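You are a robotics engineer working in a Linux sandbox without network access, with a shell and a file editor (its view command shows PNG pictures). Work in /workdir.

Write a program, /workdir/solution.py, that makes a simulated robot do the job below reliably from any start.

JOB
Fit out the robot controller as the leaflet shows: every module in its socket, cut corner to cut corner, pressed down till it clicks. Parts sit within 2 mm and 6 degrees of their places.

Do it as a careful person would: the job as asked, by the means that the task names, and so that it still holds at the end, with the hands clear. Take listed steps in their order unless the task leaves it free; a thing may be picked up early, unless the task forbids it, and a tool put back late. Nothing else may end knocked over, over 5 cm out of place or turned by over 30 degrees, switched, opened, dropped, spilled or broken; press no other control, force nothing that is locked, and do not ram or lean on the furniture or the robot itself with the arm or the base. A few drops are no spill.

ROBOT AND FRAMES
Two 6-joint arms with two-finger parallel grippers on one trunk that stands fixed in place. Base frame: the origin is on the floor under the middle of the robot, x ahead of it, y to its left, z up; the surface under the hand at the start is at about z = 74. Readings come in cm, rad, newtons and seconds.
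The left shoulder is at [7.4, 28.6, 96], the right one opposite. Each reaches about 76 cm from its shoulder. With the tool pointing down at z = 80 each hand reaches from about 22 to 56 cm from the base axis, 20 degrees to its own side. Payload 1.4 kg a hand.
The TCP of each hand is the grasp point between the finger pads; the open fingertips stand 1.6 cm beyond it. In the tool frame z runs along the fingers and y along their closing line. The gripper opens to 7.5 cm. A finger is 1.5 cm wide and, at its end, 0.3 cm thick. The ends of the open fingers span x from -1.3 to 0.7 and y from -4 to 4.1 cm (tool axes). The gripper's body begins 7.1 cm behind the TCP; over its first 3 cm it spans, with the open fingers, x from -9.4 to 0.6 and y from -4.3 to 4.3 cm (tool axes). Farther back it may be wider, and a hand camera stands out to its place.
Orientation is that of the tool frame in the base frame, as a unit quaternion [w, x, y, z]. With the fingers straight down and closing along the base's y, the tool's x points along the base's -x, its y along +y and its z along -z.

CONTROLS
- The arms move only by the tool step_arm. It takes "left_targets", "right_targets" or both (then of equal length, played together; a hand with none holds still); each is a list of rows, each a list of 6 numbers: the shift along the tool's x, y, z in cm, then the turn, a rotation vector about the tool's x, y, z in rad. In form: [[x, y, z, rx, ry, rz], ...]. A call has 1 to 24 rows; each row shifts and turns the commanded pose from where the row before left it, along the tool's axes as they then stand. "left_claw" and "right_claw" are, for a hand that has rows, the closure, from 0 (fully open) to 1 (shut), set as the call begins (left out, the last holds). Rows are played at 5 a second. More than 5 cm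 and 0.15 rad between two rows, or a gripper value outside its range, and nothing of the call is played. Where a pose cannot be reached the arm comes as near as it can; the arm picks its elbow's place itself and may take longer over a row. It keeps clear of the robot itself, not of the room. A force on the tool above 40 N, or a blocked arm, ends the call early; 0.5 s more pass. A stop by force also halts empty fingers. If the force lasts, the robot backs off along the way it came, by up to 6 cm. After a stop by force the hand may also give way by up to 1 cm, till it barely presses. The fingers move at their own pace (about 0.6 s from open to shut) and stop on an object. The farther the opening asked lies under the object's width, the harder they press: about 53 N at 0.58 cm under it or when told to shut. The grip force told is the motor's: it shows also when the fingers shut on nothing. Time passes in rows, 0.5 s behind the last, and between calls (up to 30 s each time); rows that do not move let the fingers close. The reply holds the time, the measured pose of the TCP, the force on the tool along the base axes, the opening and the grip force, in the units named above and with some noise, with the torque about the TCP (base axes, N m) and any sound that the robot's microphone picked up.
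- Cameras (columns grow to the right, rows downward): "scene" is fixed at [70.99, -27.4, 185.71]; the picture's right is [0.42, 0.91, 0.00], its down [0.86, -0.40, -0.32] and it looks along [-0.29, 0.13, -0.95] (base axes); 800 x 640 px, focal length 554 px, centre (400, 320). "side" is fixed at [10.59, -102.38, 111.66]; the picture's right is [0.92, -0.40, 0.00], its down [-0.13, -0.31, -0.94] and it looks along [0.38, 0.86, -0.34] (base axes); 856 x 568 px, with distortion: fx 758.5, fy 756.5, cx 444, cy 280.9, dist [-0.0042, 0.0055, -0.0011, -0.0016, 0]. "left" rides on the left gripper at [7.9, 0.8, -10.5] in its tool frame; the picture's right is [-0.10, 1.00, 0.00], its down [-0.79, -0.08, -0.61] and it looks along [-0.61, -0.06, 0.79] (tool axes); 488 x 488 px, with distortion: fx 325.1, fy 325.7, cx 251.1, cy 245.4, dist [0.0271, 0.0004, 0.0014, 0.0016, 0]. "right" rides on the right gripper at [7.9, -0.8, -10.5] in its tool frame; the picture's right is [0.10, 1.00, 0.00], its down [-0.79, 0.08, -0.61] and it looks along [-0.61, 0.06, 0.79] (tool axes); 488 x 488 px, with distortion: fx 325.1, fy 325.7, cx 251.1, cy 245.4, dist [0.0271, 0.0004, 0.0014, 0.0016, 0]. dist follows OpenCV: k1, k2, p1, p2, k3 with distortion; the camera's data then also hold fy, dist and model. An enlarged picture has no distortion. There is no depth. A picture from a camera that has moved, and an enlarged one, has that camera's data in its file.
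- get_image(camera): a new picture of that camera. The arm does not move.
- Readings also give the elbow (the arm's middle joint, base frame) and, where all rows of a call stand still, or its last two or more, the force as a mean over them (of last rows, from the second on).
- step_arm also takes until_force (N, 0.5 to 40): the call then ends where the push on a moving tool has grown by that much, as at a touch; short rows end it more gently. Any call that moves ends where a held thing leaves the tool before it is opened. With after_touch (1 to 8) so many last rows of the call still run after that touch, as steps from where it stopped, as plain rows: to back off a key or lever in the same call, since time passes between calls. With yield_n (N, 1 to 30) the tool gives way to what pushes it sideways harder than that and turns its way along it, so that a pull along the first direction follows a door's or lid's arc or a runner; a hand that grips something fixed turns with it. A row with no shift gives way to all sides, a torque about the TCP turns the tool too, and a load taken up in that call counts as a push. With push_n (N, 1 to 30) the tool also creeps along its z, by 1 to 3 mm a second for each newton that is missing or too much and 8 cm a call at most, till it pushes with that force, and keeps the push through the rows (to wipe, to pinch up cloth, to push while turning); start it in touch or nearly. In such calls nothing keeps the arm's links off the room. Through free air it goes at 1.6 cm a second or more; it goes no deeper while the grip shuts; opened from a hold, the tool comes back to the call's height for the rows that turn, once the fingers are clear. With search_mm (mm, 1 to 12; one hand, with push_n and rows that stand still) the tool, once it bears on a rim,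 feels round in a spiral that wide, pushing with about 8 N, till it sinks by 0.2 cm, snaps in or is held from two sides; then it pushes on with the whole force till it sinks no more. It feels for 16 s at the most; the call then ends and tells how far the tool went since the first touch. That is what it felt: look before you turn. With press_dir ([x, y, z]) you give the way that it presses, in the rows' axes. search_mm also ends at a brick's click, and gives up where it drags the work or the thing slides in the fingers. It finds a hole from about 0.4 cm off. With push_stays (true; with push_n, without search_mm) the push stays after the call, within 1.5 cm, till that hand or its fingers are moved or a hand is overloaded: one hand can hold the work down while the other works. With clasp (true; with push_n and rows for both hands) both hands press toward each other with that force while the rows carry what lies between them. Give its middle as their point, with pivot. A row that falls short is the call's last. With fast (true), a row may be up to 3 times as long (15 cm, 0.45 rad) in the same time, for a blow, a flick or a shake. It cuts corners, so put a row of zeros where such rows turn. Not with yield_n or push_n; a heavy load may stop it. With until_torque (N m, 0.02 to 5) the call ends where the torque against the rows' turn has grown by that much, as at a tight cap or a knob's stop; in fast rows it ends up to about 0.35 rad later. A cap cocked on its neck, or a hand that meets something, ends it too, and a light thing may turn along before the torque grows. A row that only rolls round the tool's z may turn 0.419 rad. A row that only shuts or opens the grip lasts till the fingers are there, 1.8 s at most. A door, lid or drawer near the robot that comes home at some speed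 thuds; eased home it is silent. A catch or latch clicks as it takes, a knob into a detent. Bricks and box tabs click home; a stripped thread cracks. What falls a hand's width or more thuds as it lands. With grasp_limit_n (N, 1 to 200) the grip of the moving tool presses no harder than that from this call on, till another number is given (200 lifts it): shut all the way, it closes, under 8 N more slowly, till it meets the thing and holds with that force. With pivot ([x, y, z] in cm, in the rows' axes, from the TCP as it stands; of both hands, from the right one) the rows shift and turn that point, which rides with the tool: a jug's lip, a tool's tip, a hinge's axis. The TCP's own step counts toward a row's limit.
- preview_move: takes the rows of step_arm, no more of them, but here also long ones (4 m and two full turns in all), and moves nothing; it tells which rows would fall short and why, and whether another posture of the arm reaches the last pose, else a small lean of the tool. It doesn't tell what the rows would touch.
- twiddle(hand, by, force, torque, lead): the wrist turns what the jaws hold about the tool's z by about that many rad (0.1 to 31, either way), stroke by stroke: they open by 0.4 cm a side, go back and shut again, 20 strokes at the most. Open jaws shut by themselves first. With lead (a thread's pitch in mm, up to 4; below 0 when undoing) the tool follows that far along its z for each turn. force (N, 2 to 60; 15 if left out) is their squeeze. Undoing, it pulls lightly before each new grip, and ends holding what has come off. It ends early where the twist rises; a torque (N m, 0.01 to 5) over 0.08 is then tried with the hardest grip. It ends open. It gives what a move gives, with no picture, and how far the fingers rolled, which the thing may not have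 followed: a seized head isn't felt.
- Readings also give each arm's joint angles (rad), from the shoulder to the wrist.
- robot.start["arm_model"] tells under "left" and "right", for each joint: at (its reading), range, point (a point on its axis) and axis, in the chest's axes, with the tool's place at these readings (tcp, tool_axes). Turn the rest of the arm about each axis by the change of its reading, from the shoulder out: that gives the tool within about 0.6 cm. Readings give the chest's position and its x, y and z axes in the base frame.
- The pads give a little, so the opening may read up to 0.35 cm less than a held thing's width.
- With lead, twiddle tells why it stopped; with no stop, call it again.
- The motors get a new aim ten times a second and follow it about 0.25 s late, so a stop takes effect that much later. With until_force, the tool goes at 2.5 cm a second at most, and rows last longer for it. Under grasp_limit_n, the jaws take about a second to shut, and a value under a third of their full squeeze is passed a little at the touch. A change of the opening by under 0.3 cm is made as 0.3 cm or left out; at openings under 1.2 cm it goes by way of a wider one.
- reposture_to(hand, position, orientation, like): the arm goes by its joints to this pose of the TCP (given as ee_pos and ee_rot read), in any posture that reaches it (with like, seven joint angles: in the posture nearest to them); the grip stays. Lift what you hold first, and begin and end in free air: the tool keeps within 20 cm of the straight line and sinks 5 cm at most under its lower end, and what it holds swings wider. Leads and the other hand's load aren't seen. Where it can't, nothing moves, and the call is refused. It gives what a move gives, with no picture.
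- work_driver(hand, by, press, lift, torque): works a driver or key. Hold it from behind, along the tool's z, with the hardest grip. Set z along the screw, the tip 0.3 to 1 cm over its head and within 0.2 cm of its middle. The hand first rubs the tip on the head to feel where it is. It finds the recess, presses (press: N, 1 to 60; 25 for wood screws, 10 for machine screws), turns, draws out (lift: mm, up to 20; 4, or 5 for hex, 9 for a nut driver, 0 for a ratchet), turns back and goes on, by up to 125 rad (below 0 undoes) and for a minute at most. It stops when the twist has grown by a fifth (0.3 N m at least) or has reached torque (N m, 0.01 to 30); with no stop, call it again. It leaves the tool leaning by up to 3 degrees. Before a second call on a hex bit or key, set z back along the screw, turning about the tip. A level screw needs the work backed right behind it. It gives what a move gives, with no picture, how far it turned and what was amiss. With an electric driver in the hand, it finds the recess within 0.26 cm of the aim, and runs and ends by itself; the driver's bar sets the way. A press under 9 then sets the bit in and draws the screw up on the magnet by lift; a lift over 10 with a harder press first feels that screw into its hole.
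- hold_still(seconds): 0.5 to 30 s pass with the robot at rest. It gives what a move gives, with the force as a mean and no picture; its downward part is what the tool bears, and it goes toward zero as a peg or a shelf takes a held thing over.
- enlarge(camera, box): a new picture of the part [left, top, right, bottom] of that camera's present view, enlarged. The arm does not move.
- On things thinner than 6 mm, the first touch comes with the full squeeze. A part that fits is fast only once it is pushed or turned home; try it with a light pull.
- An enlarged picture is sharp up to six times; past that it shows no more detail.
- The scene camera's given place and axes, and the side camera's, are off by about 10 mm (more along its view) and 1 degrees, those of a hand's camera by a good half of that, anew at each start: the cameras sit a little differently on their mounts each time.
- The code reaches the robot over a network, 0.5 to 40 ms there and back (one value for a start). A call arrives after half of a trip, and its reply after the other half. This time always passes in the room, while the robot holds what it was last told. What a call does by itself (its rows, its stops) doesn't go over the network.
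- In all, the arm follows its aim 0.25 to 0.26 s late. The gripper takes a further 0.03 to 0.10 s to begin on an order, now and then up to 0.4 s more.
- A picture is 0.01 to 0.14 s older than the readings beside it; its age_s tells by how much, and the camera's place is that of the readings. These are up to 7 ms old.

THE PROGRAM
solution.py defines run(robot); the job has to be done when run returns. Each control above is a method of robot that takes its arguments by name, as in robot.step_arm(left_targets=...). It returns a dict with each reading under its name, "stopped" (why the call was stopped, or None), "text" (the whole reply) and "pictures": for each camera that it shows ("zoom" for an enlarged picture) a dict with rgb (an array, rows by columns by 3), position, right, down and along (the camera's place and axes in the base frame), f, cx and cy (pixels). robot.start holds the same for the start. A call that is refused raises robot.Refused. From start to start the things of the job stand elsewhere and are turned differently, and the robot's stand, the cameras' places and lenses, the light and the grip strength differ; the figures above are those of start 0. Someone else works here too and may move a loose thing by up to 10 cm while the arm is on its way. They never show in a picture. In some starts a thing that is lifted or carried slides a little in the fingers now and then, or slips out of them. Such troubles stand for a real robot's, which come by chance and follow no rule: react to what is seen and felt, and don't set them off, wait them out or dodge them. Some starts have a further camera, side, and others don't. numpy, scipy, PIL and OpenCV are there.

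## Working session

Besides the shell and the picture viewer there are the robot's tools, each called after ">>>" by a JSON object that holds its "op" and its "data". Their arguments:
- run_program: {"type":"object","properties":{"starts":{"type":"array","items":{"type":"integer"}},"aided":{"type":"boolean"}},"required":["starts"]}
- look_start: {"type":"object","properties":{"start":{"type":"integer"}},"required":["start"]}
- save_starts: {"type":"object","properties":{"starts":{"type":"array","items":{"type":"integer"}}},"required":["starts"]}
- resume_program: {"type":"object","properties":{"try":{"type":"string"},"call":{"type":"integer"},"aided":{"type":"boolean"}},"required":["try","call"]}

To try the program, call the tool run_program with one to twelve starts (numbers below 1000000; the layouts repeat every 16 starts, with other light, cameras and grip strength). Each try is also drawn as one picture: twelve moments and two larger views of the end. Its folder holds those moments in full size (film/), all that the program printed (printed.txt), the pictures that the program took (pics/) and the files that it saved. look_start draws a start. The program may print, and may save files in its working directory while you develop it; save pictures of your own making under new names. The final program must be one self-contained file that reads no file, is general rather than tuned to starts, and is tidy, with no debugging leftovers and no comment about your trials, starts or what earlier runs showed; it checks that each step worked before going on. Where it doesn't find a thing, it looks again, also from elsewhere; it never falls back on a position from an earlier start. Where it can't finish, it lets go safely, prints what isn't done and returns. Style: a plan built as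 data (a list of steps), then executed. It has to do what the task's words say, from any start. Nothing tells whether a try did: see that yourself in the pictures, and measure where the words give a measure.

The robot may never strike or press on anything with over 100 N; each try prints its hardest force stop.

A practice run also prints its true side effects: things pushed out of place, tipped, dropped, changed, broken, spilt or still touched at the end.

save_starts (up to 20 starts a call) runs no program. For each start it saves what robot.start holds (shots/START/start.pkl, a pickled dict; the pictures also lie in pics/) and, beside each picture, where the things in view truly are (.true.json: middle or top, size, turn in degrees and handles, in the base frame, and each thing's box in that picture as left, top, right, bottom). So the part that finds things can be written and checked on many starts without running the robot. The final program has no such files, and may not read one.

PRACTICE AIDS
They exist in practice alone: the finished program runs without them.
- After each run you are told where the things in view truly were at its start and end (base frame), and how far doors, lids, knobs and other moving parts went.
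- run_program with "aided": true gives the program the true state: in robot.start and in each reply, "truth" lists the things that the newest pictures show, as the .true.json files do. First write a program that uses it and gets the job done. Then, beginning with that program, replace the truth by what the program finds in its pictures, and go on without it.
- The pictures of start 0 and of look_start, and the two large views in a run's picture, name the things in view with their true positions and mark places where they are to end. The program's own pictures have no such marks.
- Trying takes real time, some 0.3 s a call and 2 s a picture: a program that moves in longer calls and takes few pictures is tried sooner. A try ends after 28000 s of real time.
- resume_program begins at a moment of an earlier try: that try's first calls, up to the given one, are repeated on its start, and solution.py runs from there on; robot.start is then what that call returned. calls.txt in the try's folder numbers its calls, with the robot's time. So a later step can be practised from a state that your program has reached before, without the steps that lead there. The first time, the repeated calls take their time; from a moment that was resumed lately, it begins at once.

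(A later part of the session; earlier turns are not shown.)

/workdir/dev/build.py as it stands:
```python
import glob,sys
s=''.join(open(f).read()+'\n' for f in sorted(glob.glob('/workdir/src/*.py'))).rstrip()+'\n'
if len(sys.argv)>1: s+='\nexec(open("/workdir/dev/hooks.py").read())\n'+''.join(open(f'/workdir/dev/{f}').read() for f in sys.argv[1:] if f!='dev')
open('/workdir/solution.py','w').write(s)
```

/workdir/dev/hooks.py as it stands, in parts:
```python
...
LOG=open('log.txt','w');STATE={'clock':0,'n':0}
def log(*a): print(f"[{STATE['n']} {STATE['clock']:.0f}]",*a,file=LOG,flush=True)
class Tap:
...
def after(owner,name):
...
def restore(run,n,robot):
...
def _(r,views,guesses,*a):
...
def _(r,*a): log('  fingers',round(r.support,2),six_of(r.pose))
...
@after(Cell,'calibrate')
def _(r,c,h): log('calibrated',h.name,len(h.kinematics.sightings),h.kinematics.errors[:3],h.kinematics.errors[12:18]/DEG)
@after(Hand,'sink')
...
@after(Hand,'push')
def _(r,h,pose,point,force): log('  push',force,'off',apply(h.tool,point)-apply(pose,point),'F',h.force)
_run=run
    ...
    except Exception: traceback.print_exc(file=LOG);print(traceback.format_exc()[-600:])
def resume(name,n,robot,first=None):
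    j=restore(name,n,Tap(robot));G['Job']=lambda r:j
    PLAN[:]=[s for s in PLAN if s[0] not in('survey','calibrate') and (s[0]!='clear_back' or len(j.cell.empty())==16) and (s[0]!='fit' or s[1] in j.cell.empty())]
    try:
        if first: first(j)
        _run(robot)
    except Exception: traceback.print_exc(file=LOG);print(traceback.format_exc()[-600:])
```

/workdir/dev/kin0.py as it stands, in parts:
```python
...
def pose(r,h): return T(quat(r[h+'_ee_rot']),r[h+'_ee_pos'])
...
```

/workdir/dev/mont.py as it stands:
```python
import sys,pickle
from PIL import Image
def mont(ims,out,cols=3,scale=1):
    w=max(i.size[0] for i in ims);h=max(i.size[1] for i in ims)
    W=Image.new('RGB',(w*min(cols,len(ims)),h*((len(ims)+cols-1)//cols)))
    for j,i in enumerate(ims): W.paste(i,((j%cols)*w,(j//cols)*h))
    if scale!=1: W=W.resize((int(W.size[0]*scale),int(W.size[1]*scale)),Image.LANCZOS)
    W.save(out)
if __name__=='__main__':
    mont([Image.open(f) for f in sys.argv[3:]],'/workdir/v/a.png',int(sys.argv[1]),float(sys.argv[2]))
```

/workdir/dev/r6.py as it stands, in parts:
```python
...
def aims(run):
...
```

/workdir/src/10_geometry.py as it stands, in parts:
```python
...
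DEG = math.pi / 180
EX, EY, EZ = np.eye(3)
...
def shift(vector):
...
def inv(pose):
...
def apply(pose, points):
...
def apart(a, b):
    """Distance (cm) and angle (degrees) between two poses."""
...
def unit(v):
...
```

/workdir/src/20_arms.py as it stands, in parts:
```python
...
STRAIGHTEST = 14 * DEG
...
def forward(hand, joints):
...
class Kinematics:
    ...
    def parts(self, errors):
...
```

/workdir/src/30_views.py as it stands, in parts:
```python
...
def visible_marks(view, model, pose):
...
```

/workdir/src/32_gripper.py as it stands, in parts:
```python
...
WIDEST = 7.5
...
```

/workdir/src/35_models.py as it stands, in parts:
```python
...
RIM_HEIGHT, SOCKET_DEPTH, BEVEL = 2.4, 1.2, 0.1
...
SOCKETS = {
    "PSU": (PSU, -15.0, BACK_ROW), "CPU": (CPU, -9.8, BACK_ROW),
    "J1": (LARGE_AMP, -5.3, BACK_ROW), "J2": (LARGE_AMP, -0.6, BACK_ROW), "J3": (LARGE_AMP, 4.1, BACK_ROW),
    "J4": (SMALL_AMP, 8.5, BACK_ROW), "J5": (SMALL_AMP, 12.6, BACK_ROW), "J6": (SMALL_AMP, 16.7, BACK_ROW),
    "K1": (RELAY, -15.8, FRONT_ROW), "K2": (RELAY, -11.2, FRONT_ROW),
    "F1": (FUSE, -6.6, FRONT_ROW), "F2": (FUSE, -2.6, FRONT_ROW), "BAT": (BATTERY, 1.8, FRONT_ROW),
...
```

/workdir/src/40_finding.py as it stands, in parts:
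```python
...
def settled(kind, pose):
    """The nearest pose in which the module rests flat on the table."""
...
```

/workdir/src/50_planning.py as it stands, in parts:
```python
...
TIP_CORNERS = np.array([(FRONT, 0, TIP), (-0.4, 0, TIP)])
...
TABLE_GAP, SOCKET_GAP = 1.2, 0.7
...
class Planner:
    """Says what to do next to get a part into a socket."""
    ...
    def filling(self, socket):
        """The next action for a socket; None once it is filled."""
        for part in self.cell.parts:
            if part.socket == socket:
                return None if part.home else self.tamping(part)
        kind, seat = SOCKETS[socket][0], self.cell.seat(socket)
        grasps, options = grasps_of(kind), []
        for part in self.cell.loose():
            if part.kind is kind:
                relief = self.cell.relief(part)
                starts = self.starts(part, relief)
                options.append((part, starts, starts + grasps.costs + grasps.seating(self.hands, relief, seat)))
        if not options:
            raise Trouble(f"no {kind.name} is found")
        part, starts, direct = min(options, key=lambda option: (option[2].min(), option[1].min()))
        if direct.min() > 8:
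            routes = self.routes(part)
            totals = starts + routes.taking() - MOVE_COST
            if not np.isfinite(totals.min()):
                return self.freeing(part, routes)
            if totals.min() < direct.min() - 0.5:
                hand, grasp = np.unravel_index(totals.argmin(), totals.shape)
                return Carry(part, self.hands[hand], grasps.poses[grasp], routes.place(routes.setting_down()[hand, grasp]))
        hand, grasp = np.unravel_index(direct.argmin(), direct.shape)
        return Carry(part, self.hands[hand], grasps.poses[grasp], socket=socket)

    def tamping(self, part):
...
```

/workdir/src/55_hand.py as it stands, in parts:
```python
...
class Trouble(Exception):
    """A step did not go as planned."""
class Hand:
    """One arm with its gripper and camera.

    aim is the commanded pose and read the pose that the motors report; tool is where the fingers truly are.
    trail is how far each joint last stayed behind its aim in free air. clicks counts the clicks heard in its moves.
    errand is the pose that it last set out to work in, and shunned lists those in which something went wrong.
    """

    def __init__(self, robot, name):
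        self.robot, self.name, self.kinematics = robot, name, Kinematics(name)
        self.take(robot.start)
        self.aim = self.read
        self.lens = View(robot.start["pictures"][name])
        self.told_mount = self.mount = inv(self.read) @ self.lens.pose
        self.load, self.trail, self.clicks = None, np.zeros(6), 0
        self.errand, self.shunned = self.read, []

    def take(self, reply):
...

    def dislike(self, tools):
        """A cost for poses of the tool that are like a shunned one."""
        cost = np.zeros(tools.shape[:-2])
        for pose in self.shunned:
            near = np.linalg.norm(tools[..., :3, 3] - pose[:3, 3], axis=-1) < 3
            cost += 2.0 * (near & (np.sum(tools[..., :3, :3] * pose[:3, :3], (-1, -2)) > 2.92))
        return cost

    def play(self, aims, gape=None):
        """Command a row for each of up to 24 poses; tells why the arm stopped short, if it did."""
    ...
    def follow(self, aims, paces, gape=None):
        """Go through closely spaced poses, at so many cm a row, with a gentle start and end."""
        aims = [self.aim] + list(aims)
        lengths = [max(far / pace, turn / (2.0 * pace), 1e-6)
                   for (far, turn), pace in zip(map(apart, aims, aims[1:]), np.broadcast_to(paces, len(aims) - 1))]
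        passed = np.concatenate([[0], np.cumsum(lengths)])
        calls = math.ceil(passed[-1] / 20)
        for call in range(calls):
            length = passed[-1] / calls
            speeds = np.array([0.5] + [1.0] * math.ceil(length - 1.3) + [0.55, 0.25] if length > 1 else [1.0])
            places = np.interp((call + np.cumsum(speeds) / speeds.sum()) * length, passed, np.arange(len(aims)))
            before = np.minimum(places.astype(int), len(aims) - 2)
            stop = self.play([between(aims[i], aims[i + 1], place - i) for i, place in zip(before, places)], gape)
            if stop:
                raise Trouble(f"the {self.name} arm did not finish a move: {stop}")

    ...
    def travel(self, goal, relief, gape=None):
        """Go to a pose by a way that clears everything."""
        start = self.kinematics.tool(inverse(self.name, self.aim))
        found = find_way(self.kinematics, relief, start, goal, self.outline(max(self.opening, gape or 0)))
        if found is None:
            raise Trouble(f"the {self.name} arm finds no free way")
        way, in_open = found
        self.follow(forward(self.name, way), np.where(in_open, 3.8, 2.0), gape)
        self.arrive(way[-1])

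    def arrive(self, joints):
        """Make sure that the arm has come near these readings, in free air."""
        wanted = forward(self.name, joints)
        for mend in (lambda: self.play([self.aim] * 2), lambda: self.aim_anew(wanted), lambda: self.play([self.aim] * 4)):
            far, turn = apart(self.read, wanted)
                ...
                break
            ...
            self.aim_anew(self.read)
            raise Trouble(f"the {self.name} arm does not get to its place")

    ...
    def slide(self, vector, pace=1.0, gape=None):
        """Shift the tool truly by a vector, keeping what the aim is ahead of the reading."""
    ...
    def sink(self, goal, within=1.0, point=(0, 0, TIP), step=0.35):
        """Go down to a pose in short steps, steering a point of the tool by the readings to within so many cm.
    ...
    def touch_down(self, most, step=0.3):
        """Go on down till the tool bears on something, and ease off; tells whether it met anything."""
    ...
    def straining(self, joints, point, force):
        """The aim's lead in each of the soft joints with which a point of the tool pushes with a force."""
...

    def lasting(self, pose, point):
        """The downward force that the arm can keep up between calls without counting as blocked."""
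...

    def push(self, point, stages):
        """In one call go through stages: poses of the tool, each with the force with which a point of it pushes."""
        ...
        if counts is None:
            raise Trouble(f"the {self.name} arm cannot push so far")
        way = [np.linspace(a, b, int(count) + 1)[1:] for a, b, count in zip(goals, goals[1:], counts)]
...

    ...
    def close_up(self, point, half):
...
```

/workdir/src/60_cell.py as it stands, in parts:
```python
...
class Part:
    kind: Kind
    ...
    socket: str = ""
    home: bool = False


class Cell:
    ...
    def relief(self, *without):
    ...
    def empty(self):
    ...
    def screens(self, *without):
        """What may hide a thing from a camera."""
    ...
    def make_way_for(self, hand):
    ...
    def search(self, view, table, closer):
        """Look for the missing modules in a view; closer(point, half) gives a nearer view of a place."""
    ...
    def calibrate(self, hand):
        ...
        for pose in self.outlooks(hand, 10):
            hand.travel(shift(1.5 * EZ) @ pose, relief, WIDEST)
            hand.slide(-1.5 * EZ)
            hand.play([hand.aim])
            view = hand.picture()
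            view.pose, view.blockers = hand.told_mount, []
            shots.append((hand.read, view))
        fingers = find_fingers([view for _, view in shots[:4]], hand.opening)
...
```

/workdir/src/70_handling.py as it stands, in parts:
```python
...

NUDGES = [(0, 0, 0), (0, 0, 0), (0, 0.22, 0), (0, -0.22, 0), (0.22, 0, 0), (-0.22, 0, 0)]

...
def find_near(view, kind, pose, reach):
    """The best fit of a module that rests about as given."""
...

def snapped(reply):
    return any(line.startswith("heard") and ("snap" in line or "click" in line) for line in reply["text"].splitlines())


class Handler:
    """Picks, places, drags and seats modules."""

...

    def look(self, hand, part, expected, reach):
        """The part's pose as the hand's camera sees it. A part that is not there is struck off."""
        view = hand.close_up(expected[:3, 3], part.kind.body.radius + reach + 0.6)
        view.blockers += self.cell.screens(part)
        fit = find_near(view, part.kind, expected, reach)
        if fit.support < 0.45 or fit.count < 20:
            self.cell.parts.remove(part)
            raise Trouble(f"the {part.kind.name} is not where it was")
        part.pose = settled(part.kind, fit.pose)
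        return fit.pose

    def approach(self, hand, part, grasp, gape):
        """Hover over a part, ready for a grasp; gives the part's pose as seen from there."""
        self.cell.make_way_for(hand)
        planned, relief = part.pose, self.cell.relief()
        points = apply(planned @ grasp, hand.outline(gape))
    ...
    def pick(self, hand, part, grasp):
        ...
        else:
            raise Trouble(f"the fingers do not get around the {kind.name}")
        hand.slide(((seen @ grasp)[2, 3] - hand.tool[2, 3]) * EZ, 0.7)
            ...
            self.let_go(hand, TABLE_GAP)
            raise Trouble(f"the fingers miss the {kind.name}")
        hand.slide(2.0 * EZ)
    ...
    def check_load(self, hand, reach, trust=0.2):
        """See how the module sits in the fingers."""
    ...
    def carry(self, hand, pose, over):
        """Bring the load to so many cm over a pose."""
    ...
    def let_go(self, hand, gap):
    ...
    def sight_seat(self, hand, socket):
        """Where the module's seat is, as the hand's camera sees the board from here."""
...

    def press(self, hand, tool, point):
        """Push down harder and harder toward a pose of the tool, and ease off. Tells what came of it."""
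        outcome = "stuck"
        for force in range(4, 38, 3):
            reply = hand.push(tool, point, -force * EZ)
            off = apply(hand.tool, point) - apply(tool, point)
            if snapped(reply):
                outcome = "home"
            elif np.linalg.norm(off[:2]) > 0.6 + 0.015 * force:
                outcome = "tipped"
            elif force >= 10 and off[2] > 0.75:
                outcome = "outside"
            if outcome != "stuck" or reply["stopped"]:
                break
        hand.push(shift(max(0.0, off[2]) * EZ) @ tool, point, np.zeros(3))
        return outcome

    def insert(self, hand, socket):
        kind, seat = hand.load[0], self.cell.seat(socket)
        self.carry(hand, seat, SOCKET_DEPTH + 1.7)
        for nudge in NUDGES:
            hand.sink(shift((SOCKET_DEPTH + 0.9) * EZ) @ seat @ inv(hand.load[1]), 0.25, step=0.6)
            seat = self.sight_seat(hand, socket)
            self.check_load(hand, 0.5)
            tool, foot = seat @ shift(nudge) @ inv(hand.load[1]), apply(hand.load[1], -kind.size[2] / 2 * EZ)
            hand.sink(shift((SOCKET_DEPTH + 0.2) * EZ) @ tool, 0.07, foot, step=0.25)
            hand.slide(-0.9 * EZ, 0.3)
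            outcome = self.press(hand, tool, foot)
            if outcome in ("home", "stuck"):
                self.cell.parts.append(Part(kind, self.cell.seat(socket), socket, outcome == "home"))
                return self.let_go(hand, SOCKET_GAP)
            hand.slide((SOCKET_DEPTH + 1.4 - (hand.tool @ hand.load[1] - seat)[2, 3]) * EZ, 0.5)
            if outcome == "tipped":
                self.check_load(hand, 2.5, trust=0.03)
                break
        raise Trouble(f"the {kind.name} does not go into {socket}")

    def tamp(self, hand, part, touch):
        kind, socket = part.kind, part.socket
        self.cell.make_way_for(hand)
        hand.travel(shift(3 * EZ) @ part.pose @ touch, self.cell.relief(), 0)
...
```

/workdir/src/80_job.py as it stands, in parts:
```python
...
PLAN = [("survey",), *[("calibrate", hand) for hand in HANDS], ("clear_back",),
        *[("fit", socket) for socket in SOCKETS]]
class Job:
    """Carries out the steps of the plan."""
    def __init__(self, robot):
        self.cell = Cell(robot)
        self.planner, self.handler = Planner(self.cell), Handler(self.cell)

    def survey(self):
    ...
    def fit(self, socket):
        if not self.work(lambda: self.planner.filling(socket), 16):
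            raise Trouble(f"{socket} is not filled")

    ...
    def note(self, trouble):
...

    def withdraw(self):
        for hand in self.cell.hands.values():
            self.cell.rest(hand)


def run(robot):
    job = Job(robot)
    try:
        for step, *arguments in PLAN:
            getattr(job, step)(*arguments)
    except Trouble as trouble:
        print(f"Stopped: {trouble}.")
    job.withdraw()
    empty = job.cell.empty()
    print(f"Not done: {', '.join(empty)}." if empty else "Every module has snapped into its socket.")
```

```bash
cd /workdir/dev; cat > pr2.py <<'E'
from lib import *
import re
rows=[]
for run in sys.argv[1:]:
    seq=[];plan=''
    for l in open(f'/workdir/runs/{run}/log.txt'):
        if 'PLAN' in l: plan=l;seq=[]
        m=re.search(r'push \[(.*?)\] off \[(.*?)\] F \[(.*?)\]',l)
        if m: seq.append([np.array(x.split(),float) for x in m.groups()])
        if 'PRESS' in l:
            w=plan.split();rows.append((w[w.index('->')+1] if '->' in w else 'tamp',w[w.index('->')-1] if '->' in w else '',w[3][0],l.split()[-1],' '.join('%.0f:%.2f'%(s[2][2],s[1][2]) for s in seq)));seq=[]
for r in sorted(rows,key=lambda r:r[1][1:]): 
    if r[0]!='tamp': print(*r)
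E
python pr2.py 013_start1 013_start10 013_start11
```

```text
K1 y0 l home 7:0.76 9:0.54 12:0.49 15:0.38 18:0.31 19:0.25 20:-0.19 0:0.12
K2 y0 l home 7:0.63 8:0.50 12:0.44 16:0.33 18:0.27 21:0.21 21:0.04 23:-0.32 0:0.08
BAT y0 l outside 7:1.01 10:0.97 13:0.93 1:0.44
BAT y0 l home 5:0.62 7:0.36 10:0.27 13:0.22 16:0.13 16:-0.37 -2:-0.02
J4 y0 r home 6:0.58 8:0.35 11:0.18 14:0.15 15:0.03 18:-0.41 -0:-0.05
J6 y0 r home 6:0.39 9:0.24 11:0.13 13:-0.31 0:-0.05
K1 y0 l home 6:0.67 8:0.44 9:0.40 14:0.28 16:0.10 18:-0.16 -1:0.02
K2 y0 l home 6:0.61 9:0.40 11:0.40 15:0.28 17:0.25 19:0.17 22:-0.28 0:-0.06
BAT y0 r home 6:0.67 10:0.40 12:0.33 14:0.23 17:0.12 18:-0.27 -1:0.02
PSU x10 l home 4:0.42 6:0.38 11:0.27 12:0.18 14:0.11 16:-0.24 -2:0.05
CPU x10 l home 5:0.48 7:0.30 11:0.19 12:-0.22 -1:0.02
F1 x10 l home 8:0.59 11:0.49 11:0.41 14:0.29 18:0.22 18:0.14 20:-0.25 -1:0.04
F2 x10 l home 6:0.58 8:0.50 11:0.36 14:0.28 15:-0.19 -0:0.05
X1 x10 l home 5:0.66 8:0.48 11:0.35 13:0.29 17:0.19 17:-0.11 21:-0.36 0:0.07
F1 x10 l home 6:0.60 11:0.52 12:0.44 15:0.33 18:0.22 20:0.20 21:-0.23 0:0.00
F2 x10 r home 6:0.64 9:0.45 13:0.35 14:0.30 17:0.15 20:0.09 21:-0.35 1:0.02
X1 x10 r home 8:0.73 10:0.49 14:0.39 16:0.33 18:0.25 23:0.20 23:0.10 26:-0.09 26:-0.49 0:0.02
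J1 y20 l home 3:0.42 7:0.25 9:0.09 13:-0.04 15:-0.08 15:-0.52 -2:-0.14
J2 x20 l home 6:0.54 7:0.32 8:0.25 14:0.14 16:0.02 18:-0.09 20:-0.17 22:-0.67 -2:-0.12
J1 x30 l home 4:0.60 8:0.38 9:0.32 14:0.20 16:0.10 16:-0.40 -1:-0.07
J4 y40 r home 5:0.46 8:0.29 10:0.17 12:-0.42 -1:0.07
J5 y40 r home 5:0.48 7:0.26 10:0.12 12:-0.29 -0:0.09
J6 y40 r home 5:0.69 8:0.37 11:0.28 13:0.12 14:0.03 18:-0.33 -2:0.15
X2 y40 r home 7:0.77 10:0.55 13:0.45 16:0.34 17:0.27 20:0.18 22:-0.22 -1:0.20
X3 y40 r home 7:0.76 9:0.50 12:0.44 16:0.36 18:0.26 20:0.17 24:0.14 25:-0.23 1:0.15
J2 y40 r home 5:0.67 6:0.31 10:0.20 13:0.07 15:0.03 18:-0.12 21:-0.26 21:-0.61 -2:0.05
J3 y40 r home 4:0.50 7:0.28 8:0.17 12:0.06 14:-0.04 18:-0.52 -2:0.02
J5 y40 r home 5:0.55 9:0.42 11:0.25 13:0.11 16:-0.33 1:0.12
X2 y40 r home 7:0.67 10:0.50 12:0.43 16:0.32 18:0.23 19:-0.18 1:0.23
X3 y40 r home 6:0.62 8:0.42 12:0.33 14:0.19 18:0.09 19:0.07 20:-0.31 0:0.10
J2 y40 r tipped 6:0.56 10:0.36 2:0.87
J2 x40 r stuck 6:0.41 7:0.16 8:-0.04 13:-0.21 14:-0.42 17:-0.51 -0:0.18 1:-0.02
J3 x45 l home 4:0.54 7:0.26 10:0.13 12:-0.08 15:-0.24 18:-0.62 -1:-0.10
PSU x45 l home 5:0.67 7:0.40 10:0.33 14:0.23 16:0.10 18:-0.01 21:0.00 22:-0.48 -0:-0.01
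CPU x45 l home 4:0.45 9:0.24 10:0.16 12:-0.25 0:-0.02
PSU x45 l home 4:0.58 8:0.28 10:0.14 12:-0.06 14:-0.09 14:-0.54 18:-0.74 -1:-0.03
CPU x45 l home 7:0.60 7:0.30 11:0.18 13:-0.06 16:-0.22 20:-0.30 21:-0.82 0:0.01
J1 x45 l home 6:0.58 8:0.28 11:0.14 12:-0.05 15:-0.28 18:-0.26 22:-0.43 22:-0.55 26:-1.17 -2:-0.01
```

```bash
cd /workdir; cat > dev/ed.py <<'E'
def sub(f,a,b):
    f='/workdir/src/'+f;s=open(f).read();assert s.count(a)==1,(f,s.count(a),a);open(f,'w').write(s.replace(a,b))
def span(f,a,b,new):
    f='/workdir/src/'+f;s=open(f).read();i=s.index(a);j=s.index(b,i+1) if b else len(s);open(f,'w').write(s[:i]+new+s[j:])
E
cd dev; python - <<'E'
from ed import *
f='55_hand.py'
sub(f,"    errand is the pose that it last set out to work in, and shunned lists those in which something went wrong.\n","    shunned lists the poses of the tool in which something went wrong.\n")
sub(f,"        self.load, self.trail, self.clicks = None, np.zeros(6), 0\n        self.errand, self.shunned = self.read, []\n","        self.load, self.trail, self.clicks, self.shunned = None, np.zeros(6), 0, []\n")
sub(f,"""            near = np.linalg.norm(tools[..., :3, 3] - pose[:3, 3], axis=-1) < 3
""","""            near = np.linalg.norm((tools[..., :3, 3] - pose[:3, 3]) * (1, 1, 0.25), axis=-1) < 3
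""")
sub(f,"    def dislike(self, tools):",'''    def failure(self, text, pose=None):
        """Shun a pose, or the present one; gives the trouble to raise."""
        self.shunned.append(self.tool if pose is None else pose)
        return Trouble(text)

    def dislike(self, tools):''')
sub(f,'''            if stop:
                raise Trouble(f"the {self.name} arm did not finish a move: {stop}")''','''            if stop and "left the tool" in stop:
                raise Trouble(f"a module has slipped out of the {self.name} hand")
            if stop:
                raise self.failure(f"the {self.name} arm was stopped on its way", aims[-1])''')
sub(f,'raise Trouble(f"the {self.name} arm finds no free way")','raise self.failure(f"the {self.name} arm finds no free way", goal)')
sub(f,'raise Trouble(f"the {self.name} arm does not get to its place")','raise self.failure(f"the {self.name} arm does not get to its place", self.kinematics.tool(joints))')
sub(f,'raise Trouble(f"the {self.name} arm cannot push so far")','raise self.failure(f"the {self.name} arm cannot push so far")')
span(f,"    def lasting","    def push",'''    def softness(self, pose, point):
        """How far (cm) the aim has to lead for each newton of a downward push."""
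        joints = self.kinematics.joints(pose, STRAIGHTEST)
        lead = self.straining(joints, point, -EZ)
        return max(apart(forward(self.name, joints), forward(self.name, joints + lead))[0], 34 * np.abs(lead).max())

''')
f='70_handling.py'
span(f,"def snapped","class Handler","")
sub(f,"NUDGES = ","PRESSES = (4, 7, 10, 14, 18, 23, 28, 34, 41)\nNUDGES = ")
span(f,"    def look(self","    def approach",'''    def look(self, hand, part, expected, reach):
        """The part's pose as the hand's camera sees it. A part that is not there is struck off."""
        view = hand.close_up(expected[:3, 3], part.kind.body.radius + reach + 0.6)
        open_count = len(visible_marks(view, part.kind, expected))
        view.blockers += self.cell.screens(part)
        if len(visible_marks(view, part.kind, expected)) < 0.35 * open_count:
            return expected
        fit = find_near(view, part.kind, expected, reach)
        if fit.support < 0.45 or fit.count < 20:
            self.cell.parts.remove(part)
            raise Trouble(f"the {part.kind.name} is not where it was")
        part.pose = settled(part.kind, fit.pose)
        return fit.pose

''')
sub(f,'raise Trouble(f"the fingers do not get around the {kind.name}")','raise hand.failure(f"the fingers do not get around the {kind.name}")')
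sub(f,'raise Trouble(f"the fingers miss the {kind.name}")','raise hand.failure(f"the fingers miss the {kind.name}")')
span(f,"    def press(self",None,'''    def press(self, hand, tool, point):
        """Push down harder and harder toward a pose of the tool, easing off each time. Tells what came of it."""
        outcome, clicks, softness = "stuck", hand.clicks, hand.softness(tool, point)
        hand.slide(-0.9 * EZ, 0.3)
        for force in PRESSES:
            kept = min(force, 10, 6.5 / softness)
            stop = hand.push(point, [(tool, -force * EZ)] * (3 if force > kept else 0) + [(tool, -kept * EZ)])
            off = apply(hand.tool, point) - apply(tool, point)
            if hand.clicks > clicks:
                outcome = "home"
            elif np.linalg.norm(off[:2]) > 0.75:
                outcome = "tipped"
            elif force >= 10 and off[2] + kept * (0.012 + 0.045 * softness) > 0.87:
                outcome = "outside"
            if outcome != "stuck" or stop:
                break
        hand.push(point, [(shift(max(0.0, off[2]) * EZ) @ tool, np.zeros(3))])
        return outcome

    def insert(self, hand, socket):
        kind, seat = hand.load[0], self.cell.seat(socket)
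        self.carry(hand, seat, SOCKET_DEPTH + 1.7)
        for nudge in NUDGES:
            hand.sink(shift((SOCKET_DEPTH + 0.9) * EZ) @ seat @ inv(hand.load[1]), 0.25, step=0.6)
            seat = self.sight_seat(hand, socket)
            self.check_load(hand, 0.5)
            tool, foot = seat @ shift(nudge) @ inv(hand.load[1]), apply(hand.load[1], -kind.size[2] / 2 * EZ)
            hand.sink(shift((SOCKET_DEPTH + 0.2) * EZ) @ tool, 0.07, foot, step=0.25)
            outcome = self.press(hand, tool, foot)
            if outcome in ("home", "stuck"):
                self.cell.parts.append(Part(kind, self.cell.seat(socket), socket, outcome == "home"))
                return self.let_go(hand, SOCKET_GAP)
            hand.slide((SOCKET_DEPTH + 1.4 - (hand.tool @ hand.load[1] - seat)[2, 3]) * EZ, 0.5)
            if outcome == "tipped":
                self.check_load(hand, 2.5, trust=0.03)
                break
        raise hand.failure(f"the {kind.name} does not go into {socket}")

    def tamp(self, hand, part, touch):
        kind, socket = part.kind, part.socket
        self.cell.make_way_for(hand)
        hand.travel(shift(3 * EZ) @ part.pose @ touch, self.cell.relief(), 0)
        hand.play([hand.aim])
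        tool, tip = self.sight_seat(hand, socket) @ touch, apply(inv(touch), kind.size[2] / 2 * EZ)
        hand.sink(shift(1.3 * EZ) @ tool, 0.1, tip)
        part.home, part.tamps = self.press(hand, tool, tip) == "home", part.tamps + 1
        hand.slide(3 * EZ)
        if not part.home:
            raise hand.failure(f"the {kind.name} does not click in {socket}")

    def drag(self, hand, part, touch, vector):
        seen = self.approach(hand, part, touch, 0)
        hand.sink(shift(0.5 * EZ) @ seen @ touch, 0.2)
        self.cell.parts.remove(part)
        touched = hand.touch_down(2.0)
        if touched:
            start, pull = hand.tool, 2.5 * unit(vector) - 6 * EZ
            way = [shift(share * vector) @ start for share in np.linspace(0, 1, int(np.linalg.norm(vector) / 5) + 2)]
            hand.push(TIP_CORNERS.mean(0), [(start, -6 * EZ)] * 2 + [(pose, pull) for pose in way[1:]]
                      + [(way[-1], -6 * EZ), (shift(0.5 * EZ) @ way[-1], np.zeros(3))])
        hand.slide(3 * EZ)
        if not touched:
            raise hand.failure(f"the fingers miss the top of the {part.kind.name}")
''')
f='60_cell.py'
sub(f,"    home: bool = False\n","    home: bool = False\n    tamps: int = 0\n")
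sub(f,"""            hand.travel(shift(1.5 * EZ) @ pose, relief, WIDEST)
            hand.slide(-1.5 * EZ)
""","""            try:
                hand.travel(shift(1.5 * EZ) @ pose, relief, WIDEST)
                hand.slide(-1.5 * EZ)
            except Trouble:
                continue
""")
sub('50_planning.py',"return None if part.home else self.tamping(part)","return None if part.home or part.tamps > 3 else self.tamping(part)")
f='80_job.py'
span(f,"    def withdraw",None,'''    def withdraw(self):
        """Leave both hands empty and clear of the work, as far as that can be done."""
        steps = [self.unload] + [functools.partial(self.cell.rest, hand) for hand in self.cell.hands.values()]
        for step in steps * 2:
            try:
                step()
            except Trouble as trouble:
                self.note(trouble)


def run(robot):
    job = Job(robot)
    try:
        for step, *arguments in PLAN:
            getattr(job, step)(*arguments)
    except Trouble as trouble:
        print(f"Stopped: {trouble}.")
    job.withdraw()
    undone = [socket for socket in SOCKETS if not any(part.home for part in job.cell.parts if part.socket == socket)]
    print(f"Not clicked home: {', '.join(undone)}." if undone else "Every module has clicked into its socket.")
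''')
sub(f,'raise Trouble(f"{socket} is not filled")','raise Trouble(f"{socket} is not filled, since {self.trouble}")')
sub(f,"        self.planner, self.handler = Planner(self.cell), Handler(self.cell)\n","        self.planner, self.handler, self.trouble = Planner(self.cell), Handler(self.cell), \"the moves lead nowhere\"\n")
s=open('hooks.py').read()
s=s.replace("def _(r,h,pose,point,force): log('  push',force,'off',apply(h.tool,point)-apply(pose,point),'F',h.force)","def _(r,h,point,stages): log('  push',stages[0][1],'off',apply(h.tool,point)-apply(stages[-1][0],point),'F',h.force)\n@after(Hand,'aim_anew')\ndef _(r,h,p): log('  ANEW',np.array(apart(h.read,p)))")
s=s.replace("def _(r,c,h): log('calibrated',h.name,len(h.kinematics.sightings),h.kinematics.errors[:3],h.kinematics.errors[12:18]/DEG)","def _(r,c,h): log('calibrated',h.name,len(h.kinematics.sightings),h.kinematics.errors[:3],h.kinematics.errors[12:18]/DEG,h.kinematics.errors[18:]/DEG)")
open('hooks.py','w').write(s)
E
grep -n "def sight_seat" -A12 ../src/70_handling.py; cat p1.py
```

```text
153:    def sight_seat(self, hand, socket):
154-        """Where the module's seat is, as the hand's camera sees the board from here."""
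155-        cell, view = self.cell, hand.picture()
156-        if hand.load:
157-            view.blockers.append((hand.load[0].body, hand.tool @ hand.load[1], 0.15))
158-        view.blockers += cell.screens()[len(cell.fixtures()):]
159-        fit = find_board([view], [cell.board], 14, slack_in(seat_of(socket), np.eye(4), [0.25] * 3 + [0.008] * 3))
160-        if fit.support < 0.45:
161-            return cell.seat(socket)
162-        seat = inv(hand.tool) @ fit.pose @ seat_of(socket)
163-        hand.learn(cell.board, fit)
164-        return hand.tool @ seat
165-
from lib import *
import resource
L=pickle.load(open('layouts.pkl','rb'));K={k.name:k for k in KINDS}
class FakeHand:
    def __init__(s,name,rng):
        s.name=name;s.kinematics=Kinematics(name);s.load=None
        s.kinematics.errors[12:18]=rng.normal(size=6)*np.array([.7,.5,.3,2.5,2,3])*DEG
        s.kinematics.errors[:2]=rng.normal(size=2)*.8
def brief(p):
    a=np.argmax(np.abs(p[2,:3]));b=(a+1)%3
    return f"({p[0,3]:.0f},{p[1,3]:.0f}){'-+'[int(p[2,a]>0)]}{'xyz'[a]}{math.atan2(p[1,b],p[0,b])/DEG:.0f}"
def make(st,seed):
    rng=np.random.default_rng(seed*100+st);l=L[st]
    c=Cell.__new__(Cell);c.hands={n:FakeHand(n,rng) for n in HANDS};c.robot_place=np.eye(4)
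    xy={1:(51.5,5),4:(53,5)}.get(st,l['board'][:2,3])
    c.board=frame(rot(-90*DEG*EZ),(*xy,TABLE+RIM_HEIGHT));c.leaflet=l['leaflet'];c.table=l['table']
    c.parts=[Part(K[t['name']],resting(K[t['name']],rot(rng.uniform(0,6.3)*EZ)@(LYING if t['tilt'] else UPRIGHT),t['centre'])) for t in l['things']]
    return c
def gdesc(g):
    ax='xyz'[np.argmax(np.abs(g[:3,1]))]
    return ax+'%.0f'%(math.acos(-g[2,2])/DEG)
def do(c,a):
    if isinstance(a,Drag):
        a.part.pose=shift(a.vector)@a.part.pose;return f"drag{a.hand.name[0]}{np.linalg.norm(a.vector):.0f}"
    if a.socket: a.part.pose=c.seat(a.socket);a.part.socket=a.socket;return f"{a.hand.name[0]}{gdesc(a.grasp)}>HOME"
    a.part.pose=a.place;return f"{a.hand.name[0]}{gdesc(a.grasp)}>{brief(a.place)}"
if __name__=='__main__':
  for st in map(int,sys.argv[2:]):
    c=make(st,int(sys.argv[1]));P=Planner(c);n=0;t0=time.time();fail=0
    for s in ['back']+list(SOCKETS):
        out=[];t=time.time()
        for k in range(12):
            try: a=P.rescue() if s=='back' else P.filling(s)
            except Trouble as e: out.append('TROUBLE '+str(e));break
            if a is None: break
            out.append('['+a.part.kind.name[:7]+brief(a.part.pose)+']'+do(c,a));n+=1
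        if s in c.empty(): 
            fail+=1;part=next(p for p in c.loose() if p.kind is SOCKETS[s][0]);part.socket=s;part.pose=c.seat(s)
        if out and (len(sys.argv)==3 or len(out)>3 or 'HOME' not in out[-1]): print(' ',s,*out,f'{time.time()-t:.1f}s')
    print(st,'moves',n,'fail',fail,f'{time.time()-t0:.0f}s',resource.getrusage(0).ru_maxrss//1024,'MB')
```

```bash
cd /workdir/dev; python - <<'E'
s=open('p1.py').read()
s=s.replace("class FakeHand:\n","class FakeHand:\n    shunned=[];dislike=Hand.dislike\n").replace("s.load=None","s.load=None;s.kinematics.sightings=[0]").replace("a.part.socket=a.socket;return","a.part.socket=a.socket;a.part.home=True;return").replace("part.socket=s;","part.socket=s;part.home=True;")
open('p1.py','w').write(s)
E
(python p1.py 1 0 1 2 3 4 5 7 > /tmp/p1a.txt 2>&1 &  python p1.py 1 9 10 11 12 13 14 15 > /tmp/p1b.txt 2>&1; wait); cut -c1-220 /tmp/p1a.txt /tmp/p1b.txt; grep -n "PLAN" ../runs/013_start11/log.txt | sed -n 8,14p | cut -c1-150;  grep -n "PLAN" ../runs/013_start10/log.txt | head -3 | cut -c1-150
```

```text
0 moves 34 fail 0 30s 290 MB
  back [red ter(64,-6)+x178]rz90>(35,9)+x150 5.2s
1 moves 34 fail 0 35s 362 MB
  back [power s(77,24)+x63]dragl7 2.7s
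2 moves 34 fail 0 31s 362 MB
3 moves 33 fail 0 25s 362 MB
4 moves 33 fail 0 31s 362 MB
5 moves 37 fail 0 38s 373 MB
  back [large a(61,20)+x126]lz90>(44,33)+x90 0.9s
7 moves 33 fail 0 26s 373 MB
9 moves 34 fail 0 26s 279 MB
  back [large a(61,34)+x-17]lz90>(23,33)-y60 [safety (62,-7)+x-132]dragr4 [safety (64,-10)+x-132]rz90>(35,-15)+x180 11.0s
10 moves 35 fail 0 39s 360 MB
11 moves 37 fail 0 36s 360 MB
12 moves 36 fail 0 35s 360 MB
13 moves 30 fail 0 24s 360 MB
14 moves 34 fail 0 31s 360 MB
15 moves 32 fail 0 25s 360 MB
160:[381 483] PLAN left large amplifier (70.9,53.0,75.30)+x/0 yaw-66 y140 -> (32.0,15.0,75.30)+x/0 yaw180 q [-17.95  73.25  51.23   2.7   96.52  -5.43
173:[414 517] PLAN right large amplifier (31.8,14.9,75.30)+x/0 yaw180 y40 -> J2 q [ 52.95  42.58 114.46 -24.32  61.22 -28.4 ]
197:[472 588] PLAN right large amplifier (38.4,11.4,77.50)+z/0 yaw-60 x40 -> J2 q [ 56.7   41.21  97.66   0.84 105.45  18.49]
221:[514 632] PLAN tamp left J2
232:[534 662] PLAN tamp left J2
242:[554 681] PLAN tamp left J2
253:[578 703] PLAN tamp left J2
22:[116 189] PLAN drag left large amplifier (67.6,19.4,75.30)+x/0 yaw-62 [-3.86  1.04  0.  ]
42:[125 208] PLAN drag left large amplifier (77.5,18.2,75.30)+x/0 yaw-62 [-13.86   8.     0.  ]
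80:[157 259] PLAN right safety relay (61.1,-6.4,75.10)+x/0 yaw2 z90 -> (32.0,-12.0,75.10)+x/0 yaw30 q [ 25.42  70.01  49.27  27.25 103.95  18.41]
```

```bash
cd /workdir; cat > dev/t_r.py <<'E'
def run(robot):
    def first(j):
        for h in j.cell.hands.values(): h.clicks=0;h.shunned=[]
        del PLAN[1:]
    resume('013_start11',472,robot,first)
E
python dev/build.py t_r.py
```

```text
(no output)
```

>>> {"op": "resume_program", "data": {"try": "013_start11", "call": 472}}

```text
start 11: the program ran to its end; ended at 588 s after 1 calls; force stops 0; side effects: none; picture: runs/016_start11/film.png
truly, at the start (base frame, cm): power supply middle [51.8, 27.3, 76.0], turned -138.0 degrees; processor module middle [65.4, -32.9, 75.0], turned -7.0 degrees; large amplifier middle [44.0, 43.5, 75.3], turned -65.0 degrees; small amplifier middle [37.9, 1.8, 75.0], turned 122.0 degrees; large amplifier middle [76.6, 35.2, 75.3], turned -126.0 degrees; small amplifier middle [49.5, -27.7, 75.0], turned -90.0 degrees; large amplifier middle [70.1, 52.8, 75.3], turned -83.0 degrees; small amplifier middle [34.4, -9.8, 75.0], turned -81.0 degrees; safety relay middle [71.7, 22.1, 75.1], turned -67.0 degrees; fuse carrier middle [57.2, 37.9, 74.7], turned 148.0 degrees; safety relay middle [40.1, 19.8, 75.1], turned -2.0 degrees; fuse carrier middle [64.4, 26.3, 74.7], turned -113.0 degrees; backup battery middle [57.0, -34.1, 75.2], turned 166.0 degrees; green terminal block middle [40.7, -32.2, 74.9], turned 58.0 degrees; red terminal block middle [60.6, -47.0, 74.9], turned -82.0 degrees; grey terminal block middle [36.8, -50.4, 74.9], turned 115.0 degrees
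truly, at the end (base frame, cm): power supply middle [59.1, 15.0, 78.4], turned -90.0 degrees; processor module middle [59.1, 9.8, 78.4], turned -90.0 degrees; large amplifier middle [59.1, 5.3, 78.7], turned -90.0 degrees; small amplifier middle [37.9, 1.8, 75.0], turned 122.0 degrees; large amplifier middle [76.6, 35.2, 75.3], turned -126.0 degrees; small amplifier middle [49.5, -27.7, 75.0], turned -90.0 degrees; large amplifier middle [38.0, 10.8, 77.5], turned -60.0 degrees; small amplifier middle [34.4, -9.8, 75.0], turned -81.0 degrees; safety relay middle [67.9, 22.1, 75.1], turned -79.0 degrees; fuse carrier middle [57.2, 37.9, 74.7], turned 148.0 degrees; safety relay middle [40.1, 19.8, 75.1], turned -2.0 degrees; fuse carrier middle [64.4, 26.3, 74.7], turned -113.0 degrees; backup battery middle [57.0, -34.1, 75.2], turned 166.0 degrees; green terminal block middle [40.7, -32.2, 74.9], turned 58.0 degrees; red terminal block middle [60.6, -47.0, 74.9], turned -82.0 degrees; grey terminal block middle [36.8, -50.4, 74.9], turned 115.0 degrees
olution.py", line 2026, in run
    getattr(job, step)(*arguments)
    ~~~~~~~~~~~~~~~~~~^^^^^^^^^^^^
  File "solution.py", line 1970, in fit
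    if not self.work(lambda: self.planner.filling(socket), 16):
           ~~~~~~~~~^^^^^^^^^^^^^^^^^^^^^^^^^^^^^^^^^^^^^^^^^^
  File "solution.py", line 1982, in work
    self.do(action)
    ~~~~~~~^^^^^^^^
  File "<string>", line 42, in new
  File "<string>", line 86, in _
  File "<string>", line 49, in checkpoint
  File "<string>", line 20, in dump_state
_pickle.PicklingError: Can't pickle <class '<run_path>.Job'>: import of module '<run_path>' failed
```

```bash
cd /workdir; cut -c1-170 runs/016_start11/log.txt | tail -40
```

```text
[473 0] PLAN right large amplifier (38.4,11.4,77.50)+z/0 yaw-60 x40 -> J2 q [ 56.7   41.21  97.66   0.84 105.45  18.49]
Traceback (most recent call last):
  File "<string>", line 102, in resume
  File "solution.py", line 2026, in run
    getattr(job, step)(*arguments)
    ~~~~~~~~~~~~~~~~~~^^^^^^^^^^^^
  File "solution.py", line 1970, in fit
    if not self.work(lambda: self.planner.filling(socket), 16):
           ~~~~~~~~~^^^^^^^^^^^^^^^^^^^^^^^^^^^^^^^^^^^^^^^^^^
  File "solution.py", line 1982, in work
    self.do(action)
    ~~~~~~~^^^^^^^^
  File "<string>", line 42, in new
  File "<string>", line 86, in _
  File "<string>", line 49, in checkpoint
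  File "<string>", line 20, in dump_state
_pickle.PicklingError: Can't pickle <class '<run_path>.Job'>: import of module '<run_path>' failed
```

```bash
cd /workdir; python - <<'E'
s=open('dev/hooks.py').read()
i=s.index('def resume')
s=s[:i]+'''def resume(name,n,robot,first=None,steps=99):
    j=restore(name,n,Tap(robot));Job.__init__=lambda s,r:s.__dict__.update(j.__dict__)
    done=[p.socket for p in j.cell.parts if p.home]
    PLAN[:]=[s for s in PLAN if s[0] not in('survey','calibrate') and (s[0]!='clear_back' or len(j.cell.empty())==16) and (s[0]!='fit' or s[1] not in done)][:steps]
    try:
        if first: first(j)
        _run(robot)
    except Exception: traceback.print_exc(file=LOG);print(traceback.format_exc()[-600:])
'''
open('dev/hooks.py','w').write(s)
E
cat > dev/t_r.py <<'E'
def run(robot):
    def first(j):
        for h in j.cell.hands.values(): h.clicks=0;h.shunned=[]
    resume('013_start11',472,robot,first,2)
E
python dev/build.py t_r.py
```

```text
(no output)
```

>>> {"op": "resume_program", "data": {"try": "013_start11", "call": 472}}

```text
start 11: the program ran to its end; ended at 793 s after 142 calls; force stops 0; side effects: none; picture: runs/017_start11/film.png
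truly, at the start (base frame, cm): power supply middle [51.8, 27.3, 76.0], turned -138.0 degrees; processor module middle [65.4, -32.9, 75.0], turned -7.0 degrees; large amplifier middle [44.0, 43.5, 75.3], turned -65.0 degrees; small amplifier middle [37.9, 1.8, 75.0], turned 122.0 degrees; large amplifier middle [76.6, 35.2, 75.3], turned -126.0 degrees; small amplifier middle [49.5, -27.7, 75.0], turned -90.0 degrees; large amplifier middle [70.1, 52.8, 75.3], turned -83.0 degrees; small amplifier middle [34.4, -9.8, 75.0], turned -81.0 degrees; safety relay middle [71.7, 22.1, 75.1], turned -67.0 degrees; fuse carrier middle [57.2, 37.9, 74.7], turned 148.0 degrees; safety relay middle [40.1, 19.8, 75.1], turned -2.0 degrees; fuse carrier middle [64.4, 26.3, 74.7], turned -113.0 degrees; backup battery middle [57.0, -34.1, 75.2], turned 166.0 degrees; green terminal block middle [40.7, -32.2, 74.9], turned 58.0 degrees; red terminal block middle [60.6, -47.0, 74.9], turned -82.0 degrees; grey terminal block middle [36.8, -50.4, 74.9], turned 115.0 degrees
truly, at the end (base frame, cm): power supply middle [59.1, 15.0, 78.4], turned -90.0 degrees; processor module middle [59.1, 9.8, 78.4], turned -90.0 degrees; large amplifier middle [59.1, 5.3, 78.7], turned -90.0 degrees; small amplifier middle [37.9, 1.8, 75.0], turned 122.0 degrees; large amplifier middle [59.1, -4.1, 78.7], turned -90.0 degrees; small amplifier middle [49.5, -27.7, 75.0], turned -90.0 degrees; large amplifier middle [59.1, 0.7, 78.7], turned -90.0 degrees; small amplifier middle [34.4, -9.8, 75.0], turned -81.0 degrees; safety relay middle [67.9, 22.1, 75.1], turned -79.0 degrees; fuse carrier middle [57.2, 37.9, 74.7], turned 148.0 degrees; safety relay middle [40.1, 19.8, 75.1], turned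 -2.0 degrees; fuse carrier middle [64.4, 26.3, 74.7], turned -113.0 degrees; backup battery middle [57.0, -34.1, 75.2], turned 166.0 degrees; green terminal block middle [40.7, -32.2, 74.9], turned 58.0 degrees; red terminal block middle [60.6, -47.0, 74.9], turned -82.0 degrees; grey terminal block middle [36.8, -50.4, 74.9], turned 115.0 degrees
Not clicked home: J4, J5, J6, K1, K2, F1, F2, BAT, X1, X2, X3.
```

```bash
cd /workdir; cut -c1-150 runs/017_start11/log.txt | grep -v "sink\|near\|grip" | tail -60
```

```text
[473 0] PLAN right large amplifier (38.4,11.4,77.50)+z/0 yaw-60 x40 -> J2 q [ 56.7   41.21  97.66   0.84 105.45  18.49]
[487 603]   held large amplifier 0.91 108 off [ 0.04 -0.02 -0.04] [ 0.05 -0.04 -0.26] y -0.02 doubt 0.03 0.2s
[490 608]   held large amplifier 0.88 108 off [0.   0.   0.02] [-0.01 -0.04 -0.02] y -0.02 doubt 0.033 0.2s
[493 610]   board 0.92 189 [ 0.05  0.14  0.11  0.07 -0.09 -0.  ]
[494 610]   held large amplifier 0.9 108 off [ 0.    0.   -0.01] [ 0.03  0.12 -0.  ] y -0.02 doubt 0.028 0.2s
[498 615]   push [-0. -0. -4.] off [-0.09 -0.14  0.38] F [-5.  -3.9  4.2]
[499 616]   push [-0. -0. -7.] off [-0.15 -0.1   0.19] F [-2.9 -1.7  8.8]
[500 618]   push [ -0.  -0. -10.] off [-0.15 -0.08  0.16] F [ 0.2 -0.7  7.2]
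[501 621]   push [ -0.  -0. -14.] off [-0.13 -0.18  0.08] F [-2.2 -1.1  6.7]
[502 624]   push [ -0.  -0. -18.] off [-0.18 -0.06  0.  ] F [-2.3 -2.4  6.6]
[503 629]   push [ -0.  -0. -23.] off [-0.18 -0.08 -0.05] F [0.1 0.2 6.5]
[504 632] STOPPED stopped in row 13 (right hand): the arm was blocked; the commanded pose is now the measured one
[504 632] TEXT heard: snap
[504 632]   push [ -0.  -0. -28.] off [-0.06 -0.13 -0.17] F [-5.9 -3.8  0.4]
[505 633]   push [0. 0. 0.] off [-0.03 -0.08 -0.11] F [-3.7 -1.8  1. ]
[505 633]   PRESS home
[509 636] PLAN drag left large amplifier (77.4,35.5,75.30)+x/0 yaw-109 [-6.76 -1.81  0.  ]
[513 648]   ANEW [0.05 0.38]
[525 662]   touch True F [ 0.2 -0.8  0.2] lag -0.25 z 
[526 667]   push [-0. -0. -6.] off [ 0.34  0.16 -0.44] F [ 1.2 -0.1  0.9]
[532 675] survey missing [] board (56.1,0.3,76.40)+z/0 yaw-90 leaflet (80.1,1.2,74.00)+z/0 yaw2
[532 675]     grey terminal block (37.4,-50.1,74.90)+x/0 yaw146
[532 675]     small amplifier (35.1,-9.4,75.00)+x/0 yaw-67
[532 675]     small amplifier (38.6,2.2,75.00)+x/0 yaw136
[532 675]     small amplifier (50.1,-27.4,75.00)+x/0 yaw-76
[532 675]     safety relay (40.8,20.1,75.10)+x/0 yaw9
[532 675]     fuse carrier (58.0,38.2,74.70)+x/0 yaw158
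[532 675]     fuse carrier (65.2,26.6,74.70)+x/0 yaw-102
[532 675]     backup battery (57.7,-33.8,75.20)+x/0 yaw172
[532 675]     green terminal block (41.3,-31.9,74.90)+x/0 yaw72
[532 675]     red terminal block (61.2,-46.7,74.90)+x/0 yaw-60
[532 675]     safety relay (68.7,22.4,75.10)+x/0 yaw-56
[532 675]     large amplifier (71.1,34.0,75.30)+x/0 yaw-109
[532 675] PLAN left large amplifier (71.1,34.0,75.30)+x/0 yaw-109 y130 -> (32.0,12.0,75.30)+x/0 yaw150 q [ -5.08  73.36  44.39  21.73  76.74 -27.92]
[549 696]   held large amplifier 0.87 159 off [ 0.07 -0.    0.01] [-0.01  0.5  -0.12] y -0.0 doubt 0.023 0.3s
[554 705]   held large amplifier 0.89 159 off [-0. -0.  0.] [ 0.02 -0.    0.02] y -0.0 doubt 0.024 0.3s
[562 711]   touch True F [-0.7  0.1  0.3] lag -0.38 z 74.04
[566 714] PLAN right large amplifier (31.7,12.2,75.30)+x/0 yaw150 y40 -> J3 q [ 59.92  37.82 128.   -39.15  88.61  -2.75]
[585 743]   held large amplifier 0.82 141 off [-0.02 -0.01  0.05] [-0.2  -0.1   0.29] y -0.01 doubt 0.055 0.2s
[589 753]   ANEW [1.29 2.01]
[592 755]   held large amplifier 0.91 141 off [0.03 0.03 0.09] [ 0.02  0.07 -0.03] y 0.02 doubt 0.054 0.3s
[594 756]   board 0.84 233 [ 0.03  0.14 -0.02 -0.    0.13 -0.1 ]
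[595 756]   held large amplifier 0.79 142 off [ 0.13 -0.03 -0.01] [ 0.02  0.18 -0.06] y -0.01 doubt 0.055 0.2s
[602 763]   push [-0. -0. -4.] off [-0.02  0.08  0.69] F [ 1.2 -0.4  4. ]
[603 764]   push [-0. -0. -7.] off [-0.01 -0.06  0.36] F [-1.1  0.5  6.2]
[604 766]   push [ -0.  -0. -10.] off [-0.16  0.18  0.18] F [-5.3  0.8  8.4]
[605 768]   push [ -0.  -0. -14.] off [-0.14  0.15  0.15] F [2.8 0.3 5.9]
[606 772]   push [ -0.  -0. -18.] off [-0.1  -0.09  0.05] F [-5.2 -0.8  7.2]
[607 776]   push [ -0.  -0. -23.] off [-0.05 -0.09  0.06] F [1.6 1.1 6.6]
[608 781] TEXT heard: snap
[608 781]   push [ -0.  -0. -28.] off [ 0.01 -0.11 -0.25] F [5.7 0.7 5.8]
[609 783]   push [0. 0. 0.] off [0.01 0.11 0.08] F [-1.4 -0.6 -0.9]
[609 783]   PRESS home
```

```bash
cd /workdir/dev; python - <<'E'
from ed import *
f='70_handling.py'
sub(f,"* (3 if force > kept else 0)","* (2 if force > kept else 0)")
sub(f,'''            if outcome != "stuck" or stop:
''','''            if outcome != "stuck" or (stop and "blocked" not in stop):
''')
E
cd ..; python dev/build.py dev
```

```text
(no output)
```

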